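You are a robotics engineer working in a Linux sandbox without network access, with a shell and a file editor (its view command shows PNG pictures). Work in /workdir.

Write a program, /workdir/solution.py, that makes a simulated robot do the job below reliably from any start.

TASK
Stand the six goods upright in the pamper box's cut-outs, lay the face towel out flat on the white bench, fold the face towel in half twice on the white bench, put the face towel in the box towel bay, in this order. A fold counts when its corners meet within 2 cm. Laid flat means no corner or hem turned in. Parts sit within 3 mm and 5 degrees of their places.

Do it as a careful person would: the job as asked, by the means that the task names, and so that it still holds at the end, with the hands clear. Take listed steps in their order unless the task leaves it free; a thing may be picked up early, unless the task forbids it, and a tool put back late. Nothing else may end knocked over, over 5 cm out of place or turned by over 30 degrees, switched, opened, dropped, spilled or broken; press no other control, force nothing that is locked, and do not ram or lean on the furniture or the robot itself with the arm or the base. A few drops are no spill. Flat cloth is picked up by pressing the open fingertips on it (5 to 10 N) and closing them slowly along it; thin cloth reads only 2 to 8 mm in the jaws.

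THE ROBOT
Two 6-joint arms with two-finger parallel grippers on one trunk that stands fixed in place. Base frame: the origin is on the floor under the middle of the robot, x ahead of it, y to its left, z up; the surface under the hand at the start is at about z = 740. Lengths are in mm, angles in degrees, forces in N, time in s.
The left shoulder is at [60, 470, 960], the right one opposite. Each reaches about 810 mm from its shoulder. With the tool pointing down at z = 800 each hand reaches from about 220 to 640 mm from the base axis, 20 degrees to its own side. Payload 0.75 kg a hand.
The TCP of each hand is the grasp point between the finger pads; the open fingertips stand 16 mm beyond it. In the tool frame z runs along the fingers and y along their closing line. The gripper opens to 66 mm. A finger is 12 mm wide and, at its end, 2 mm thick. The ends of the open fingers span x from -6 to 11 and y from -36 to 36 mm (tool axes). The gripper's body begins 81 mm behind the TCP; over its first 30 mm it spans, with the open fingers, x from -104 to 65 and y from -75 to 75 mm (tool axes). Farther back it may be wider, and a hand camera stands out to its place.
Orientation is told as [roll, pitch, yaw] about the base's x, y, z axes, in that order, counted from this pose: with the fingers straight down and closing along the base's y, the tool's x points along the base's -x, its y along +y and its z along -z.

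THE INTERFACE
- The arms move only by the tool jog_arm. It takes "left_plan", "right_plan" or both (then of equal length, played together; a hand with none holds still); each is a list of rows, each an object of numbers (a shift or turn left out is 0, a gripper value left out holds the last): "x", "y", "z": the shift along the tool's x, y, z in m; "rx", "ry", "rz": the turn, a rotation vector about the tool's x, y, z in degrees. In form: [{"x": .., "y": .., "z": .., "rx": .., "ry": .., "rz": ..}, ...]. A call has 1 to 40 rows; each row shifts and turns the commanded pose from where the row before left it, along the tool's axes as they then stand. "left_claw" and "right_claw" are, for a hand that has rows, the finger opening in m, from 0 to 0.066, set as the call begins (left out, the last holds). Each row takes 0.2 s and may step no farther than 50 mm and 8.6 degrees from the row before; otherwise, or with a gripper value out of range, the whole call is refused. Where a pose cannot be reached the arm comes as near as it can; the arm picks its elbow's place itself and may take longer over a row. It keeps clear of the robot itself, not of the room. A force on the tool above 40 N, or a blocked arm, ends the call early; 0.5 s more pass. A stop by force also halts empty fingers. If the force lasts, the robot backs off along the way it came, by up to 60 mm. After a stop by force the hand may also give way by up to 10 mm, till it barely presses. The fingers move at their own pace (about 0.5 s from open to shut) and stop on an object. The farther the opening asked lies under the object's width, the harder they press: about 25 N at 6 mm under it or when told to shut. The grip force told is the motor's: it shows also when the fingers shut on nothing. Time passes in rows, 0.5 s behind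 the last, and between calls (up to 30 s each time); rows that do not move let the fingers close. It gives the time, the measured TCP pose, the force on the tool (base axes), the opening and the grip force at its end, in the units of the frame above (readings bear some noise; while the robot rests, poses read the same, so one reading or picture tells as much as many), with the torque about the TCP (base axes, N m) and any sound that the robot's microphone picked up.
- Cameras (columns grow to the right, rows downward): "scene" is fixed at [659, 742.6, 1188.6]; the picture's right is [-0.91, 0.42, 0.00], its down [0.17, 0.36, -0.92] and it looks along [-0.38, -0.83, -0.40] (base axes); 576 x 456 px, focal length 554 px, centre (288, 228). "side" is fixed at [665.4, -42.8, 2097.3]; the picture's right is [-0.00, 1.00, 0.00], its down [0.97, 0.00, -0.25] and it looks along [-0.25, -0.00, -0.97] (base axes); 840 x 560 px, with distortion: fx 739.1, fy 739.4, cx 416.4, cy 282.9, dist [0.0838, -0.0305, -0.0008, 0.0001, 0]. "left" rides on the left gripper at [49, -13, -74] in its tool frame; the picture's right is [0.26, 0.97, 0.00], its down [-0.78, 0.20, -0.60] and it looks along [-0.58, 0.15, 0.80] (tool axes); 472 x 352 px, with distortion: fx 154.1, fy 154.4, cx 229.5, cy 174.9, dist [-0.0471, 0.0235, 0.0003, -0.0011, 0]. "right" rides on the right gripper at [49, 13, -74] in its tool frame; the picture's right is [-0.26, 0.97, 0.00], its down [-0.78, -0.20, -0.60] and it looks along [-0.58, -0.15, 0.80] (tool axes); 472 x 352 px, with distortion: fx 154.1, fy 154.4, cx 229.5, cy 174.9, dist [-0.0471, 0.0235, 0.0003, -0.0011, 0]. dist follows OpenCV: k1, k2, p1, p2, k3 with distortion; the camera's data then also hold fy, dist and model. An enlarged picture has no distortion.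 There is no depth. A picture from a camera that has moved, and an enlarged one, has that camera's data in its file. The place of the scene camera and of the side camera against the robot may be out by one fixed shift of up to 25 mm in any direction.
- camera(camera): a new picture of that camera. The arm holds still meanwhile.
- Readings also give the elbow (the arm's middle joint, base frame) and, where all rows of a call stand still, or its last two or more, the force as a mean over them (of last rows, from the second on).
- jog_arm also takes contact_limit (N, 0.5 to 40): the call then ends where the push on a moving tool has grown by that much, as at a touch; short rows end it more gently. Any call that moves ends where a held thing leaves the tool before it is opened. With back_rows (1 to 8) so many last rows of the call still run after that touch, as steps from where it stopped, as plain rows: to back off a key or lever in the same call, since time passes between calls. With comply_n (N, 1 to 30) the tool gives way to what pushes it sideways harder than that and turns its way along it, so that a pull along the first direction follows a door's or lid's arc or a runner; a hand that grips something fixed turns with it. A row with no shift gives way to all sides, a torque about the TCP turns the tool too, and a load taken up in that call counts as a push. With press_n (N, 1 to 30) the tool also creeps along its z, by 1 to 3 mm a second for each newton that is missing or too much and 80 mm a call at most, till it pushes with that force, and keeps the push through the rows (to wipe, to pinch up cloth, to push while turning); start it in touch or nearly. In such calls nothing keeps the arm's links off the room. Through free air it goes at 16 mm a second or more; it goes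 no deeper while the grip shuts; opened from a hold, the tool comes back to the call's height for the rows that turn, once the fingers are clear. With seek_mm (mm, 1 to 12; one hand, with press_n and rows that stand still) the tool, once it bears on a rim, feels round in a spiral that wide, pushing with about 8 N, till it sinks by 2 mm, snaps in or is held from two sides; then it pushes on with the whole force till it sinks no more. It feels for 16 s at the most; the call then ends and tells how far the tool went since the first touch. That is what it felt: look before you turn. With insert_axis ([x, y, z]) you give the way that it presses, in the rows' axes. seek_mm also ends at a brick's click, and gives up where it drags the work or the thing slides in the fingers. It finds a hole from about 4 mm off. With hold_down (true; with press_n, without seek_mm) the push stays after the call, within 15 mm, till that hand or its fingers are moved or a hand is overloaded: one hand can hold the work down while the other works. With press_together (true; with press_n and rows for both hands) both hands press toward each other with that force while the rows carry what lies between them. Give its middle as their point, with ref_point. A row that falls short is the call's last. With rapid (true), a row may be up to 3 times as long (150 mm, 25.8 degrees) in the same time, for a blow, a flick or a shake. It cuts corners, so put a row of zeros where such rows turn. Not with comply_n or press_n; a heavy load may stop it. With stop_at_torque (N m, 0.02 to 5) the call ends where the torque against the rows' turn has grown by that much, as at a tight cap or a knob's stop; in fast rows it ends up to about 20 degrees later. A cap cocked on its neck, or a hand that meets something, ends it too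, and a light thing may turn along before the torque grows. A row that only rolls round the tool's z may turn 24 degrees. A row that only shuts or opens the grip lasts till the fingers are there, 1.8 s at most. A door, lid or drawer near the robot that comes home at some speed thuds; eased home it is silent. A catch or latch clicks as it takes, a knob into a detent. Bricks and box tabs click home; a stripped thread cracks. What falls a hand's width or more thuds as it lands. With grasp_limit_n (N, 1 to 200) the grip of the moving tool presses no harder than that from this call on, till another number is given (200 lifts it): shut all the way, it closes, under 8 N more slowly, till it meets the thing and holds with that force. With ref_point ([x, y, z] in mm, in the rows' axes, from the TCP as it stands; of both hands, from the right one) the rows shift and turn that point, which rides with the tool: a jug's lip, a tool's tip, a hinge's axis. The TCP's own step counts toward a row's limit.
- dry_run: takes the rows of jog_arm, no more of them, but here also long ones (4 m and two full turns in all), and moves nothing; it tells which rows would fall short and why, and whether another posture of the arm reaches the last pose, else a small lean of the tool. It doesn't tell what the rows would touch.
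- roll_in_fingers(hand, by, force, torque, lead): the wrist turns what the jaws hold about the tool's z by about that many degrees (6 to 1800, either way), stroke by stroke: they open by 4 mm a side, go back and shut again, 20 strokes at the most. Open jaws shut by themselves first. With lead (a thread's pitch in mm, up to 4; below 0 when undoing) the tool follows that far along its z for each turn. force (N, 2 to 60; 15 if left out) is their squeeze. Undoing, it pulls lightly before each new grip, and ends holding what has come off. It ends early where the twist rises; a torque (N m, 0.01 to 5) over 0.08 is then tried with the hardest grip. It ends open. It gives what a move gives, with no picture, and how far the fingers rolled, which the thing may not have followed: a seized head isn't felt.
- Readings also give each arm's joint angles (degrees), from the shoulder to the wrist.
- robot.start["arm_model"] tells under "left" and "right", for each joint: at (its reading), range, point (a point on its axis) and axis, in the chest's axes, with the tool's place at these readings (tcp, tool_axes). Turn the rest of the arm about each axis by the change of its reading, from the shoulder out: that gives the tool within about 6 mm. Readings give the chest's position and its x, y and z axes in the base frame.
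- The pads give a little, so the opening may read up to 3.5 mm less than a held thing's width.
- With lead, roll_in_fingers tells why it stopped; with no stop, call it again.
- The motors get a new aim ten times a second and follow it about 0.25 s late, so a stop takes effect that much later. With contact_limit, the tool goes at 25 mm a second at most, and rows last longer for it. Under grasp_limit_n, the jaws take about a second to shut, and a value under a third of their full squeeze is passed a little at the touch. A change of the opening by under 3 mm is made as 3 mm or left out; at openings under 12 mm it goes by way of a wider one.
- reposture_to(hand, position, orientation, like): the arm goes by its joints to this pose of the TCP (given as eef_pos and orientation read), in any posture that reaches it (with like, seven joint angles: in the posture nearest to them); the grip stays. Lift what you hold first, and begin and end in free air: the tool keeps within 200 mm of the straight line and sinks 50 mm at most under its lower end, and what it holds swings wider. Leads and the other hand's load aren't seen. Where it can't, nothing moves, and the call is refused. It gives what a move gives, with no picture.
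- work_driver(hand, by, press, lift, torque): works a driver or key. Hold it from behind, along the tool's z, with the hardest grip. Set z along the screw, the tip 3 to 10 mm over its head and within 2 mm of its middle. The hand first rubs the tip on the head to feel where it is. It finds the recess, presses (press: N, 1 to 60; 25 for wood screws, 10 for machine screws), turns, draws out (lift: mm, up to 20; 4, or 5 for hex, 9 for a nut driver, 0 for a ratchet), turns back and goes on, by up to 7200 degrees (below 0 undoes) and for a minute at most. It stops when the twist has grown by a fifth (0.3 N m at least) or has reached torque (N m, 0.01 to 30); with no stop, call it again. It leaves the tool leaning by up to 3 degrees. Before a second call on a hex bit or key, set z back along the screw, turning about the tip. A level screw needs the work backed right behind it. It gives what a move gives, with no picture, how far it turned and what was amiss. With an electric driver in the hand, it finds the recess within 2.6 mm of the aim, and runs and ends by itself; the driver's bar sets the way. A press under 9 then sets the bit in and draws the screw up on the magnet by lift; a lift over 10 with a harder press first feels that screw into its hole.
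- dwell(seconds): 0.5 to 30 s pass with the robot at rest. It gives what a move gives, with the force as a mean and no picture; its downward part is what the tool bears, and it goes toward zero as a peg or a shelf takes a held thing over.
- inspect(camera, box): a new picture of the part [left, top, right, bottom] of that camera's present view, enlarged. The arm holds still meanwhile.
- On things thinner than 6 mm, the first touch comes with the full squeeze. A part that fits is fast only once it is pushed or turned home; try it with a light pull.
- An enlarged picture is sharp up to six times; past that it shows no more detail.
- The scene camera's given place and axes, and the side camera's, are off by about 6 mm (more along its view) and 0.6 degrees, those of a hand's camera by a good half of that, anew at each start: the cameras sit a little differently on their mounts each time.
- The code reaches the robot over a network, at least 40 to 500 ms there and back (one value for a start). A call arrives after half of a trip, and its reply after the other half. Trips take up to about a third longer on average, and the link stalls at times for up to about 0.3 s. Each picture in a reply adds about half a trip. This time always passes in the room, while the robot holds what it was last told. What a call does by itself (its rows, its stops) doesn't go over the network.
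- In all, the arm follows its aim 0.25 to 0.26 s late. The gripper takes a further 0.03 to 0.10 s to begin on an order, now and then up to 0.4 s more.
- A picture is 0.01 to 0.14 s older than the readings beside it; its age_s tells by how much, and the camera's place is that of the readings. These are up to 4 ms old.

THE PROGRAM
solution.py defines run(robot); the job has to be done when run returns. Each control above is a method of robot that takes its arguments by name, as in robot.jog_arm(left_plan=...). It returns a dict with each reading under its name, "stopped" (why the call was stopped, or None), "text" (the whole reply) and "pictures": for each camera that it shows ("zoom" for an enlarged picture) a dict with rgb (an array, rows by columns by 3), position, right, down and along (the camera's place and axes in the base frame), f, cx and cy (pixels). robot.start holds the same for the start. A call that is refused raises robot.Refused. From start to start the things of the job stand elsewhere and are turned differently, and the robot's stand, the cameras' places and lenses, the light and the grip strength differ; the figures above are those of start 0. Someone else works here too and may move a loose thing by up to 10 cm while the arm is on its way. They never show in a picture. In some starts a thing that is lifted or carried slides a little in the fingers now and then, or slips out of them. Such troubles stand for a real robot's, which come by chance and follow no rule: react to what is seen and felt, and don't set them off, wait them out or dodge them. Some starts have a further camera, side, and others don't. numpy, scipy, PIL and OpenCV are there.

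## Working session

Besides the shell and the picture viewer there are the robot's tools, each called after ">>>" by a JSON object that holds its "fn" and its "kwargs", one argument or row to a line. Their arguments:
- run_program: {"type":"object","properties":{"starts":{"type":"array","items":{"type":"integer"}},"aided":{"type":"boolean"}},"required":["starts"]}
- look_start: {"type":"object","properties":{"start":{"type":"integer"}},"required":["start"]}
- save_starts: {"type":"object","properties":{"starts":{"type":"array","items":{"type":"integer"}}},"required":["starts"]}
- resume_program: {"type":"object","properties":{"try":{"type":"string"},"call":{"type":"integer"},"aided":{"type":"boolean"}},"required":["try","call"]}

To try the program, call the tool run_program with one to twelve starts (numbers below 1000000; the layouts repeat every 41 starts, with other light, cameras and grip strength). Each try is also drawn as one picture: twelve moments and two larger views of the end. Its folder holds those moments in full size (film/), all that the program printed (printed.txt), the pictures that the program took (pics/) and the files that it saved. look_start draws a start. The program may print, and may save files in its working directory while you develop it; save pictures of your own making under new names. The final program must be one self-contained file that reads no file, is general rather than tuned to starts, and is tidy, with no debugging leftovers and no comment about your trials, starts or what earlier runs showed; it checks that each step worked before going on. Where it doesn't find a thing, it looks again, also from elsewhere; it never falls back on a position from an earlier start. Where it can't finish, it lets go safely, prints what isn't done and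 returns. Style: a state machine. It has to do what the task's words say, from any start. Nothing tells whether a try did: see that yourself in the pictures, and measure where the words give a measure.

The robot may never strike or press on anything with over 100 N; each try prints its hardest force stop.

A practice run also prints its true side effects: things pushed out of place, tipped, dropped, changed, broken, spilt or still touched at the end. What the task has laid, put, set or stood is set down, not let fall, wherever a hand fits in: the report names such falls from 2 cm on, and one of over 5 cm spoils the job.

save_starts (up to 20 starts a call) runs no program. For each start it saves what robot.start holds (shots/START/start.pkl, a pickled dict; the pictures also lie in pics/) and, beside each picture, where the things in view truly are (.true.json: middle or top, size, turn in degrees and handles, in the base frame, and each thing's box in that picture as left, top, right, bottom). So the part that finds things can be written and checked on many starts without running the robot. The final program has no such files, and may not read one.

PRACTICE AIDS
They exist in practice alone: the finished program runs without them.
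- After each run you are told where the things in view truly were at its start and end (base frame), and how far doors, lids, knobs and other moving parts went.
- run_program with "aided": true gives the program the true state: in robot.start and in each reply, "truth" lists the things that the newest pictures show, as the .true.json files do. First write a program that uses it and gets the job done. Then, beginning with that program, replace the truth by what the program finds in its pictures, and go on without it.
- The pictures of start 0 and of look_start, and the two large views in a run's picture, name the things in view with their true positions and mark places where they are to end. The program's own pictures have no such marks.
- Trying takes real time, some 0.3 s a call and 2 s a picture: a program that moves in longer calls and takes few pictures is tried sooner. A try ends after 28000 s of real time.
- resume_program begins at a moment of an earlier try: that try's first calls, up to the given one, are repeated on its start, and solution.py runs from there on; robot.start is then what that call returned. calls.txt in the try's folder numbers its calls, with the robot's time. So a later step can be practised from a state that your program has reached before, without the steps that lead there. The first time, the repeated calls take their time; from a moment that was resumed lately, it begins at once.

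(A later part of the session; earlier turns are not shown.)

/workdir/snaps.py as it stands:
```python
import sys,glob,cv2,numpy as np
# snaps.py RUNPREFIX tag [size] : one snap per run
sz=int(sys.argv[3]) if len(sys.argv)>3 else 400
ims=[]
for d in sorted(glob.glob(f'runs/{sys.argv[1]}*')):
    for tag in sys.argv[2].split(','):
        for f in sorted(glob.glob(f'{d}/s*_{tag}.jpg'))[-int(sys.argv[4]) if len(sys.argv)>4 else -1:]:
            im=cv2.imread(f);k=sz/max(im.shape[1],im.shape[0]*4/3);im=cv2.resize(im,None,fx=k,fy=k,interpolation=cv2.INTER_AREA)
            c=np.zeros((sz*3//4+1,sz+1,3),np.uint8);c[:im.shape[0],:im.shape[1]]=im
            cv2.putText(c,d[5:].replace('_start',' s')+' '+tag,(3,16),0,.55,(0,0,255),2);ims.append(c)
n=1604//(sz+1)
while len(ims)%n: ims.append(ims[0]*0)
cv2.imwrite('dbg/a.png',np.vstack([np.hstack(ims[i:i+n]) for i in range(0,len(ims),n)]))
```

>>> {"fn": "run_program", "kwargs": {
  "starts": [13,14,16,17,18,20,21,23,24,25,27,28],
  "aided": true
}}

```text
start 13: the program ran to its end; ended at 868 s after 453 calls; force stops 0; side effects: none; picture: runs/051_start13/film.png
truly, at the start (base frame, mm): pamper box middle [531.0, 68.0, 760.0], turned 85.0 degrees; lip balm middle [506.0, -162.0, 773.0], turned 18.0 degrees; guest soap middle [274.0, -308.0, 764.0], turned -120.0 degrees; salts tube middle [539.0, -88.0, 784.0], turned 143.0 degrees; butter tin middle [316.0, -111.0, 761.0], turned -117.0 degrees; bath oil bottle middle [363.0, -351.0, 781.0], turned 132.0 degrees; beeswax candle middle [416.0, -214.0, 764.0], turned -9.0 degrees; face towel middle [411.0, 322.0, 761.0], its own corners [[479.0, 340.0, 766.0], [436.0, 266.0, 743.0], [495.0, 301.0, 743.0], [310.0, 424.0, 743.0]], 26%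 lying open; white bench top [540.0, 110.0, 740.0], turned -90.0 degrees; box towel bay top [596.0, 62.0, 744.0], turned 85.0 degrees
truly, at the end (base frame, mm): pamper box middle [409.0, -95.0, 760.0], turned 93.0 degrees; lip balm middle [348.0, -165.0, 787.0], turned 58.0 degrees; guest soap middle [345.0, -101.0, 778.0], turned -87.0 degrees; salts tube middle [341.0, -34.0, 798.0], turned -146.0 degrees; butter tin middle [286.0, -164.0, 775.0], turned -135.0 degrees; bath oil bottle middle [283.0, -102.0, 795.0], turned -177.0 degrees; beeswax candle middle [279.0, -42.0, 778.0], turned -27.0 degrees; face towel middle [453.0, -99.0, 758.0], its own corners [[497.0, -179.0, 751.0], [526.0, -181.0, 750.0], [519.0, -180.0, 757.0], [448.0, -184.0, 747.0]], 27% lying open; white bench top [540.0, 110.0, 740.0], turned -90.0 degrees; box towel bay top [474.0, -92.0, 744.0], turned 93.0 degrees
Not done: time cap.

start 14: the program ran to its end; ended at 1031 s after 504 calls; force stops 0; side effects: none; picture: runs/051_start14/film.png
truly, at the start (base frame, mm): pamper box middle [465.0, 6.0, 760.0], turned -90.0 degrees; lip balm middle [485.0, -398.0, 773.0], turned -29.0 degrees; guest soap middle [356.0, -263.0, 764.0], turned -150.0 degrees; salts tube middle [604.0, -302.0, 784.0], turned 94.0 degrees; butter tin middle [258.0, -147.0, 761.0], turned 37.0 degrees; bath oil bottle middle [445.0, -199.0, 781.0], turned 82.0 degrees; beeswax candle middle [305.0, -385.0, 764.0], turned -86.0 degrees; face towel middle [449.0, 322.0, 763.0], its own corners [[527.0, 355.0, 743.0], [462.0, 283.0, 742.0], [526.0, 296.0, 743.0], [359.0, 418.0, 743.0]], 22% lying open; white bench top [540.0, 60.0, 740.0], turned -90.0 degrees; box towel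 bay top [400.0, 5.0, 744.0], turned -90.0 degrees
truly, at the end (base frame, mm): pamper box middle [468.0, 1.0, 760.0], turned -91.0 degrees; lip balm middle [535.0, 65.0, 787.0], turned 89.0 degrees; guest soap middle [534.0, 2.0, 778.0], turned -91.0 degrees; salts tube middle [532.0, -65.0, 798.0], turned 123.0 degrees; butter tin middle [597.0, 60.0, 775.0], turned -43.0 degrees; bath oil bottle middle [595.0, -2.0, 795.0], turned 88.0 degrees; beeswax candle middle [594.0, -62.0, 778.0], turned 29.0 degrees; face towel middle [390.0, -1.0, 758.0], its own corners [[326.0, -66.0, 752.0], [331.0, -83.0, 758.0], [318.0, -65.0, 760.0], [328.0, -62.0, 747.0]], 26% lying open; white bench top [540.0, 60.0, 740.0], turned -90.0 degrees; box towel bay top [403.0, 3.0, 744.0], turned -91.0 degrees

start 16: the program ran to its end; ended at 1087 s after 492 calls; force stops 0; side effects: none; picture: runs/051_start16/film.png
truly, at the start (base frame, mm): pamper box middle [392.0, -20.0, 760.0], turned -79.0 degrees; lip balm middle [471.0, -328.0, 773.0], turned -47.0 degrees; guest soap middle [376.0, -305.0, 764.0], turned 145.0 degrees; salts tube middle [635.0, -113.0, 784.0], turned 32.0 degrees; butter tin middle [322.0, -212.0, 761.0], turned -162.0 degrees; bath oil bottle middle [609.0, -244.0, 781.0], turned -159.0 degrees; beeswax candle middle [426.0, -222.0, 764.0], turned -1.0 degrees; face towel middle [457.0, 271.0, 762.0], its own corners [[533.0, 301.0, 743.0], [471.0, 231.0, 742.0], [535.0, 243.0, 743.0], [366.0, 368.0, 743.0]], 23% lying open; white bench top [540.0, 110.0, 740.0], turned -90.0 degrees; box towel bay top [328.0, -32.0, 744.0], turned -79.0 degrees
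truly, at the end (base frame, mm): pamper box middle [398.0, -28.0, 760.0], turned -81.0 degrees; lip balm middle [452.0, 47.0, 787.0], turned -16.0 degrees; guest soap middle [462.0, -16.0, 778.0], turned -81.0 degrees; salts tube middle [472.0, -83.0, 798.0], turned 77.0 degrees; butter tin middle [514.0, 51.0, 775.0], turned 158.0 degrees; bath oil bottle middle [524.0, -10.0, 795.0], turned -171.0 degrees; beeswax candle middle [534.0, -68.0, 778.0], turned -21.0 degrees; face towel middle [309.0, -41.0, 758.0], its own corners [[260.0, -122.0, 751.0], [263.0, -131.0, 758.0], [256.0, -118.0, 770.0], [262.0, -113.0, 747.0]], 25% lying open; white bench top [540.0, 110.0, 740.0], turned -90.0 degrees; box towel bay top [334.0, -39.0, 744.0], turned -81.0 degrees

start 17: the program ran to its end; ended at 694 s after 364 calls; force stops 0; side effects: none; picture: runs/051_start17/film.png
truly, at the start (base frame, mm): pamper box middle [412.0, -167.0, 760.0], turned -94.0 degrees; lip balm middle [452.0, -583.0, 773.0], turned 175.0 degrees; guest soap middle [265.0, -409.0, 764.0], turned 160.0 degrees; salts tube middle [402.0, -495.0, 784.0], turned -47.0 degrees; butter tin middle [393.0, -383.0, 761.0], turned 75.0 degrees; bath oil bottle middle [673.0, -386.0, 781.0], turned -13.0 degrees; beeswax candle middle [322.0, -499.0, 764.0], turned 38.0 degrees; face towel middle [347.0, 134.0, 762.0], its own corners [[409.0, 173.0, 773.0], [362.0, 95.0, 742.0], [429.0, 122.0, 743.0], [247.0, 226.0, 743.0]], 25% lying open; white bench top [540.0, -90.0, 740.0], turned -90.0 degrees; box towel bay top [347.0, -162.0, 744.0], turned -94.0 degrees
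truly, at the end (base frame, mm): pamper box middle [416.0, -171.0, 760.0], turned -95.0 degrees; lip balm middle [487.0, -111.0, 787.0], turned -137.0 degrees; guest soap middle [481.0, -174.0, 778.0], turned -95.0 degrees; salts tube middle [475.0, -242.0, 798.0], turned -15.0 degrees; butter tin middle [549.0, -122.0, 775.0], turned 92.0 degrees; bath oil bottle middle [542.0, -184.0, 795.0], turned 85.0 degrees; beeswax candle middle [537.0, -244.0, 778.0], turned 85.0 degrees; face towel middle [356.0, -162.0, 763.0], its own corners [[279.0, -87.0, 755.0], [271.0, -99.0, 765.0], [452.0, -160.0, 796.0], [288.0, -86.0, 747.0]], 27% lying open; white bench top [540.0, -90.0, 740.0], turned -90.0 degrees; box towel bay top [352.0, -165.0, 744.0], turned -95.0 degrees

start 18: the program ran to its end; ended at 871 s after 436 calls; force stops 0; side effects: none; picture: runs/051_start18/film.png
truly, at the start (base frame, mm): pamper box middle [506.0, 17.0, 760.0], turned -113.0 degrees; lip balm middle [420.0, -172.0, 773.0], turned 111.0 degrees; guest soap middle [256.0, -270.0, 764.0], turned 0.0 degrees; salts tube middle [646.0, -210.0, 784.0], turned -23.0 degrees; butter tin middle [512.0, -351.0, 761.0], turned -19.0 degrees; bath oil bottle middle [264.0, -63.0, 781.0], turned 12.0 degrees; beeswax candle middle [384.0, -259.0, 764.0], turned -17.0 degrees; face towel middle [434.0, 374.0, 763.0], its own corners [[502.0, 365.0, 760.0], [426.0, 333.0, 743.0], [487.0, 335.0, 743.0], [396.0, 513.0, 744.0]], 22% lying open; white bench top [540.0, 110.0, 740.0], turned -90.0 degrees; box towel bay top [446.0, 42.0, 744.0], turned -113.0 degrees
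truly, at the end (base frame, mm): pamper box middle [482.0, -449.0, 760.0], turned -96.0 degrees; lip balm middle [553.0, -390.0, 787.0], turned 67.0 degrees; guest soap middle [546.0, -453.0, 778.0], turned 84.0 degrees; salts tube middle [540.0, -520.0, 798.0], turned -38.0 degrees; butter tin middle [614.0, -402.0, 775.0], turned 103.0 degrees; bath oil bottle middle [607.0, -463.0, 795.0], turned -6.0 degrees; beeswax candle middle [601.0, -523.0, 778.0], turned 24.0 degrees; face towel middle [444.0, 1.0, 743.0], its own corners [[595.0, -144.0, 747.0], [301.0, -145.0, 743.0], [300.0, 150.0, 747.0], [590.0, 149.0, 743.0]], 100% lying open; white bench top [540.0, 110.0, 740.0], turned -90.0 degrees; box towel bay top [417.0, -442.0, 744.0], turned -96.0 degrees
Not done: time cap.

start 20: the program ran to its end; ended at 852 s after 434 calls; force stops 0; side effects: none; picture: runs/051_start20/film.png
truly, at the start (base frame, mm): pamper box middle [508.0, -58.0, 760.0], turned -92.0 degrees; lip balm middle [567.0, -204.0, 773.0], turned -146.0 degrees; guest soap middle [486.0, -251.0, 764.0], turned -152.0 degrees; salts tube middle [417.0, -306.0, 784.0], turned -52.0 degrees; butter tin middle [278.0, -445.0, 761.0], turned -144.0 degrees; bath oil bottle middle [359.0, -255.0, 781.0], turned 133.0 degrees; beeswax candle middle [504.0, -501.0, 764.0], turned 175.0 degrees; face towel middle [395.0, 289.0, 761.0], its own corners [[463.0, 307.0, 757.0], [410.0, 246.0, 742.0], [475.0, 262.0, 743.0], [291.0, 392.0, 743.0]], 24% lying open; white bench top [540.0, 10.0, 740.0], turned -90.0 degrees; box towel bay top [443.0, -56.0, 744.0], turned -92.0 degrees
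truly, at the end (base frame, mm): pamper box middle [516.0, -64.0, 760.0], turned -94.0 degrees; lip balm middle [586.0, -3.0, 787.0], turned -113.0 degrees; guest soap middle [580.0, -67.0, 778.0], turned -94.0 degrees; salts tube middle [575.0, -134.0, 798.0], turned -50.0 degrees; butter tin middle [647.0, -13.0, 775.0], turned 174.0 degrees; bath oil bottle middle [642.0, -74.0, 795.0], turned 175.0 degrees; beeswax candle middle [638.0, -135.0, 778.0], turned -154.0 degrees; face towel middle [432.0, -69.0, 756.0], its own corners [[369.0, -144.0, 755.0], [366.0, -142.0, 764.0], [361.0, -124.0, 767.0], [354.0, -130.0, 747.0]], 26% lying open; white bench top [540.0, 10.0, 740.0], turned -90.0 degrees; box towel bay top [451.0, -59.0, 744.0], turned -94.0 degrees

start 21: the program ran to its end; ended at 351 s after 200 calls; force stops 0; side effects: none; picture: runs/051_start21/film.png
truly, at the start (base frame, mm): pamper box middle [500.0, -5.0, 760.0], turned 100.0 degrees; lip balm middle [345.0, -205.0, 773.0], turned -42.0 degrees; guest soap middle [281.0, -222.0, 764.0], turned -27.0 degrees; salts tube middle [432.0, -273.0, 784.0], turned 164.0 degrees; butter tin middle [384.0, -390.0, 761.0], turned 107.0 degrees; bath oil bottle middle [589.0, -288.0, 781.0], turned 126.0 degrees; beeswax candle middle [492.0, -223.0, 764.0], turned -99.0 degrees; face towel middle [422.0, 358.0, 761.0], its own corners [[489.0, 374.0, 766.0], [431.0, 312.0, 742.0], [503.0, 314.0, 743.0], [337.0, 467.0, 743.0]], 25% lying open; white bench top [540.0, 110.0, 740.0], turned -90.0 degrees; box towel bay top [564.0, 7.0, 744.0], turned 100.0 degrees
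truly, at the end (base frame, mm): pamper box middle [366.0, -473.0, 760.0], turned -130.0 degrees; lip balm middle [458.0, -465.0, 787.0], turned 110.0 degrees; guest soap middle [416.0, -514.0, 778.0], turned -130.0 degrees; salts tube middle [373.0, -565.0, 798.0], turned -93.0 degrees; butter tin middle [502.0, -508.0, 775.0], turned -82.0 degrees; bath oil bottle middle [461.0, -556.0, 795.0], turned -40.0 degrees; beeswax candle middle [423.0, -601.0, 778.0], turned 50.0 degrees; face towel middle [422.0, 358.0, 761.0], its own corners [[489.0, 374.0, 766.0], [431.0, 312.0, 742.0], [503.0, 314.0, 743.0], [337.0, 467.0, 743.0]], 25% lying open; white bench top [540.0, 110.0, 740.0], turned -90.0 degrees; box towel bay top [316.0, -431.0, 744.0], turned -130.0 degrees
Not done: the box is not where it was.

start 23: the program ran to its end; ended at 793 s after 421 calls; force stops 0; side effects: none; picture: runs/051_start23/film.png
truly, at the start (base frame, mm): pamper box middle [473.0, -26.0, 760.0], turned -67.0 degrees; lip balm middle [411.0, -228.0, 773.0], turned -31.0 degrees; guest soap middle [436.0, -328.0, 764.0], turned 8.0 degrees; salts tube middle [344.0, -353.0, 784.0], turned -29.0 degrees; butter tin middle [330.0, -277.0, 761.0], turned -105.0 degrees; bath oil bottle middle [242.0, -229.0, 781.0], turned 170.0 degrees; beeswax candle middle [501.0, -243.0, 764.0], turned -37.0 degrees; face towel middle [341.0, 306.0, 763.0], its own corners [[418.0, 336.0, 743.0], [354.0, 266.0, 742.0], [417.0, 276.0, 743.0], [253.0, 406.0, 743.0]], 23% lying open; white bench top [490.0, 60.0, 740.0], turned -90.0 degrees; box towel bay top [414.0, -51.0, 744.0], turned -67.0 degrees
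truly, at the end (base frame, mm): pamper box middle [479.0, -35.0, 760.0], turned -67.0 degrees; lip balm middle [513.0, 51.0, 787.0], turned -68.0 degrees; guest soap middle [538.0, -8.0, 778.0], turned 113.0 degrees; salts tube middle [564.0, -69.0, 798.0], turned -22.0 degrees; butter tin middle [572.0, 71.0, 775.0], turned 61.0 degrees; bath oil bottle middle [597.0, 14.0, 795.0], turned -157.0 degrees; beeswax candle middle [620.0, -42.0, 778.0], turned -68.0 degrees; face towel middle [415.0, -42.0, 765.0], its own corners [[389.0, -146.0, 750.0], [392.0, -157.0, 758.0], [459.0, 73.0, 760.0], [382.0, -134.0, 747.0]], 27% lying open; white bench top [490.0, 60.0, 740.0], turned -90.0 degrees; box towel bay top [419.0, -60.0, 744.0], turned -67.0 degrees

start 24: the program ran to its end; ended at 869 s after 455 calls; force stops 0; side effects: none; picture: runs/051_start24/film.png
truly, at the start (base frame, mm): pamper box middle [402.0, 0.0, 760.0], turned -93.0 degrees; lip balm middle [689.0, -335.0, 773.0], turned 136.0 degrees; guest soap middle [333.0, -383.0, 764.0], turned 141.0 degrees; salts tube middle [531.0, -277.0, 784.0], turned -136.0 degrees; butter tin middle [426.0, -271.0, 761.0], turned 11.0 degrees; bath oil bottle middle [247.0, -323.0, 781.0], turned 121.0 degrees; beeswax candle middle [585.0, -216.0, 764.0], turned -175.0 degrees; face towel middle [453.0, 229.0, 763.0], its own corners [[526.0, 258.0, 760.0], [472.0, 184.0, 743.0], [526.0, 206.0, 743.0], [354.0, 321.0, 743.0]], 23% lying open; white bench top [540.0, 60.0, 740.0], turned -90.0 degrees; box towel bay top [337.0, 4.0, 744.0], turned -93.0 degrees
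truly, at the end (base frame, mm): pamper box middle [576.0, -400.0, 760.0], turned -89.0 degrees; lip balm middle [639.0, -333.0, 787.0], turned -153.0 degrees; guest soap middle [641.0, -397.0, 778.0], turned -89.0 degrees; salts tube middle [642.0, -465.0, 798.0], turned -97.0 degrees; butter tin middle [702.0, -338.0, 775.0], turned -28.0 degrees; bath oil bottle middle [703.0, -399.0, 795.0], turned 180.0 degrees; beeswax candle middle [704.0, -459.0, 778.0], turned -148.0 degrees; face towel middle [379.0, 101.0, 748.0], its own corners [[529.0, 131.0, 755.0], [526.0, 77.0, 744.0], [268.0, -59.0, 743.0], [423.0, 89.0, 743.0]], 54% lying open; white bench top [540.0, 60.0, 740.0], turned -90.0 degrees; box towel bay top [511.0, -401.0, 744.0], turned -89.0 degrees
Not done: time cap.

start 25: the program ran to its end; ended at 844 s after 407 calls; force stops 0; side effects: none; picture: runs/051_start25/film.png
truly, at the start (base frame, mm): pamper box middle [427.0, 49.0, 760.0], turned 99.0 degrees; lip balm middle [526.0, -249.0, 773.0], turned 165.0 degrees; guest soap middle [287.0, -262.0, 764.0], turned -14.0 degrees; salts tube middle [243.0, -110.0, 784.0], turned 160.0 degrees; butter tin middle [335.0, -187.0, 761.0], turned 145.0 degrees; bath oil bottle middle [533.0, -153.0, 781.0], turned 42.0 degrees; beeswax candle middle [614.0, -152.0, 764.0], turned 46.0 degrees; face towel middle [361.0, 322.0, 761.0], its own corners [[429.0, 340.0, 766.0], [386.0, 266.0, 743.0], [445.0, 301.0, 743.0], [260.0, 424.0, 743.0]], 26% lying open; white bench top [490.0, 110.0, 740.0], turned -90.0 degrees; box towel bay top [491.0, 59.0, 744.0], turned 99.0 degrees
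truly, at the end (base frame, mm): pamper box middle [427.0, 42.0, 760.0], turned 100.0 degrees; lip balm middle [374.0, -35.0, 787.0], turned -162.0 degrees; guest soap middle [363.0, 28.0, 778.0], turned 100.0 degrees; salts tube middle [352.0, 95.0, 798.0], turned 95.0 degrees; butter tin middle [313.0, -41.0, 775.0], turned 163.0 degrees; bath oil bottle middle [302.0, 21.0, 795.0], turned 100.0 degrees; beeswax candle middle [292.0, 79.0, 778.0], turned 40.0 degrees; face towel middle [504.0, 38.0, 759.0], its own corners [[585.0, -9.0, 760.0], [582.0, -24.0, 771.0], [554.0, -32.0, 786.0], [571.0, -5.0, 753.0]], 26% lying open; white bench top [490.0, 110.0, 740.0], turned -90.0 degrees; box towel bay top [491.0, 53.0, 744.0], turned 100.0 degrees

start 27: the program ran to its end; ended at 941 s after 453 calls; force stops 0; side effects: none; picture: runs/051_start27/film.png
truly, at the start (base frame, mm): pamper box middle [481.0, -34.0, 760.0], turned -89.0 degrees; lip balm middle [694.0, -122.0, 773.0], turned 3.0 degrees; guest soap middle [597.0, -300.0, 764.0], turned 95.0 degrees; salts tube middle [553.0, -365.0, 784.0], turned 84.0 degrees; butter tin middle [465.0, -270.0, 761.0], turned -81.0 degrees; bath oil bottle middle [259.0, -315.0, 781.0], turned -10.0 degrees; beeswax candle middle [307.0, -439.0, 764.0], turned -125.0 degrees; face towel middle [448.0, 156.0, 763.0], its own corners [[519.0, 172.0, 770.0], [453.0, 107.0, 743.0], [519.0, 112.0, 743.0], [373.0, 270.0, 743.0]], 25% lying open; white bench top [540.0, 10.0, 740.0], turned -90.0 degrees; box towel bay top [416.0, -35.0, 744.0], turned -89.0 degrees
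truly, at the end (base frame, mm): pamper box middle [489.0, -40.0, 760.0], turned -92.0 degrees; lip balm middle [557.0, 23.0, 787.0], turned 68.0 degrees; guest soap middle [554.0, -41.0, 778.0], turned 88.0 degrees; salts tube middle [552.0, -107.0, 798.0], turned 90.0 degrees; butter tin middle [618.0, 17.0, 775.0], turned -104.0 degrees; bath oil bottle middle [617.0, -46.0, 795.0], turned 87.0 degrees; beeswax candle middle [614.0, -106.0, 778.0], turned -92.0 degrees; face towel middle [418.0, -24.0, 766.0], its own corners [[359.0, -110.0, 754.0], [357.0, -118.0, 781.0], [480.0, 118.0, 759.0], [357.0, -98.0, 747.0]], 29% lying open; white bench top [540.0, 10.0, 740.0], turned -90.0 degrees; box towel bay top [424.0, -38.0, 744.0], turned -92.0 degrees

start 28: the program ran to its end; ended at 612 s after 360 calls; force stops 0; side effects: none; picture: runs/051_start28/film.png
truly, at the start (base frame, mm): pamper box middle [392.0, -74.0, 760.0], turned -77.0 degrees; lip balm middle [445.0, -370.0, 773.0], turned -155.0 degrees; guest soap middle [252.0, -316.0, 764.0], turned -145.0 degrees; salts tube middle [354.0, -327.0, 784.0], turned -14.0 degrees; butter tin middle [701.0, -198.0, 761.0], turned 175.0 degrees; bath oil bottle middle [719.0, -327.0, 781.0], turned -22.0 degrees; beeswax candle middle [320.0, -402.0, 764.0], turned -104.0 degrees; face towel middle [442.0, 227.0, 761.0], its own corners [[507.0, 256.0, 756.0], [459.0, 193.0, 742.0], [511.0, 198.0, 743.0], [321.0, 310.0, 743.0]], 24% lying open; white bench top [540.0, 10.0, 740.0], turned -90.0 degrees; box towel bay top [328.0, -88.0, 744.0], turned -77.0 degrees
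truly, at the end (base frame, mm): pamper box middle [387.0, -114.0, 760.0], turned -77.0 degrees; lip balm middle [445.0, -370.0, 773.0], turned -155.0 degrees; guest soap middle [252.0, -316.0, 764.0], turned -145.0 degrees; salts tube middle [354.0, -327.0, 784.0], turned -14.0 degrees; butter tin middle [701.0, -198.0, 761.0], turned 175.0 degrees; bath oil bottle middle [719.0, -327.0, 781.0], turned -22.0 degrees; beeswax candle middle [320.0, -402.0, 764.0], turned -104.0 degrees; face towel middle [442.0, 227.0, 761.0], its own corners [[507.0, 256.0, 756.0], [459.0, 193.0, 742.0], [511.0, 198.0, 743.0], [321.0, 310.0, 743.0]], 24% lying open; white bench top [540.0, 10.0, 740.0], turned -90.0 degrees; box towel bay top [324.0, -129.0, 744.0], turned -77.0 degrees
Not done: not all goods are to be seen.
```

```bash
cd /workdir; python3 sum.py 51 51; python3 snaps.py 051 over,fold2 265
```

```text
051_start13 867s c sv + sb +++++ cg P@195 i t i t S (0.99) i b F@265  [7.14 9.9] [-4.99 1.07] i h i h i h F@330 {31.4} i q i q ST@372 {90.0} inspect_bay R !!393<there is no way to hold the box> i t i t i
051_start14 1026s c sv sb sd sb +++ !!159<the guest soap does not go into its cut-out> put_back sd ++++ cg P@242 i t i t i t S (0.98) i b i b F@366  [-2.91 6.04] [-2.03 -1.97] i h i h i h F@431 {22.4} i q i q ST@473 {21.9} inspect_bay R
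051_start16 1083s c sv sb sv ++++++ cg P@177 i t i t i t i t i t S !!290<a pose is out of reach> i t S (0.99) i b i b F@358  [4.57 12.17] [-3.03 0.89] i h i h i h F@417 {27.7} i q i q ST@461 {18.2} inspect_bay R
051_start17 690s c sv ++++++ cg P@157 i t i t S (1.0) i b F@227  [5.79 11.11] [-5.08 3.9] i h i h i h F@289 {BAD} i q i q ST@333 {BAD} inspect_bay R
051_start18 870s c sv sb + sb +++++ cg P@176 i t i t S (0.67) i t i t i t S !!303<the fingers have no hold of the towel> i t S (0.82) i t i t S (0.96) i b i
051_start20 848s c sv sb sb ++++++ cg P@175 i t i t S (0.99) i b i b i b F@296  [0.98 11.0] [-8.01 4.99] i h i h i h F@360 {22.8} i q i q ST@403 {22.4} inspect_bay R
051_start21 350s c sv ++++++ cg P@157 !!164<stopped in row 15 (right hand): the arm was bl> P@168 !!170<the box is not where it was> P@174 !!176<the box is not where it was> P@180 !!182<the box is not where it was> P@186 !!188<the box is not where it was> P@192 !!194<the box is not where it was> P@198 !!200<the box is not where it was>
051_start23 789s c sv sb ++++ sb ++ cg P@176 i t i t i t S (0.98) i b i b F@290  [10.2 14.87] [-4.85 11.06] i h i h i h F@349 {BAD} i q i q ST@390 {BAD} inspect_bay R
051_start24 869s c sv sb +++ !!126<there is no way to take the lip balm> sv !!138<there is no way to take the lip balm> sv +++ cg P@208 i t i t S (0.62) i t i t S !!313<stopped in row 9 (right hand): the held thing > i t i t S (0.73) i t i t S !!414<stopped in row 4 (right hand): the held thing > i t i
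051_start25 839s c sv ++++++ cg P@157 i t i t S (1.0) i b i b F@253  [6.18 11.48] [-4.5 6.69] i h i h i h i h F@333 {25.1} i q i q ST@376 {40.5} inspect_bay R
051_start27 936s c sv sb ++++++ cg P@166 i t i t i t i t i t S (0.97) i b i b F@321  [6.04 9.98] [-6.98 6.03] i h i h i h F@380 {115.3} i q i q ST@422 {BAD} inspect_bay R
051_start28 612s c sv sb !!66<the butter tin is no longer where it was> sv !!92<the butter tin is no longer where it was> sv sv !!125<not all goods are to be seen> sv sv sv !!173<the butter tin is no longer where it was> sv sv sv sv sv sv !!250<not all goods are to be seen> sv sv sv sv !!305<not all goods are to be seen> sv sv sv sv !!360<not all goods are to be seen>
```

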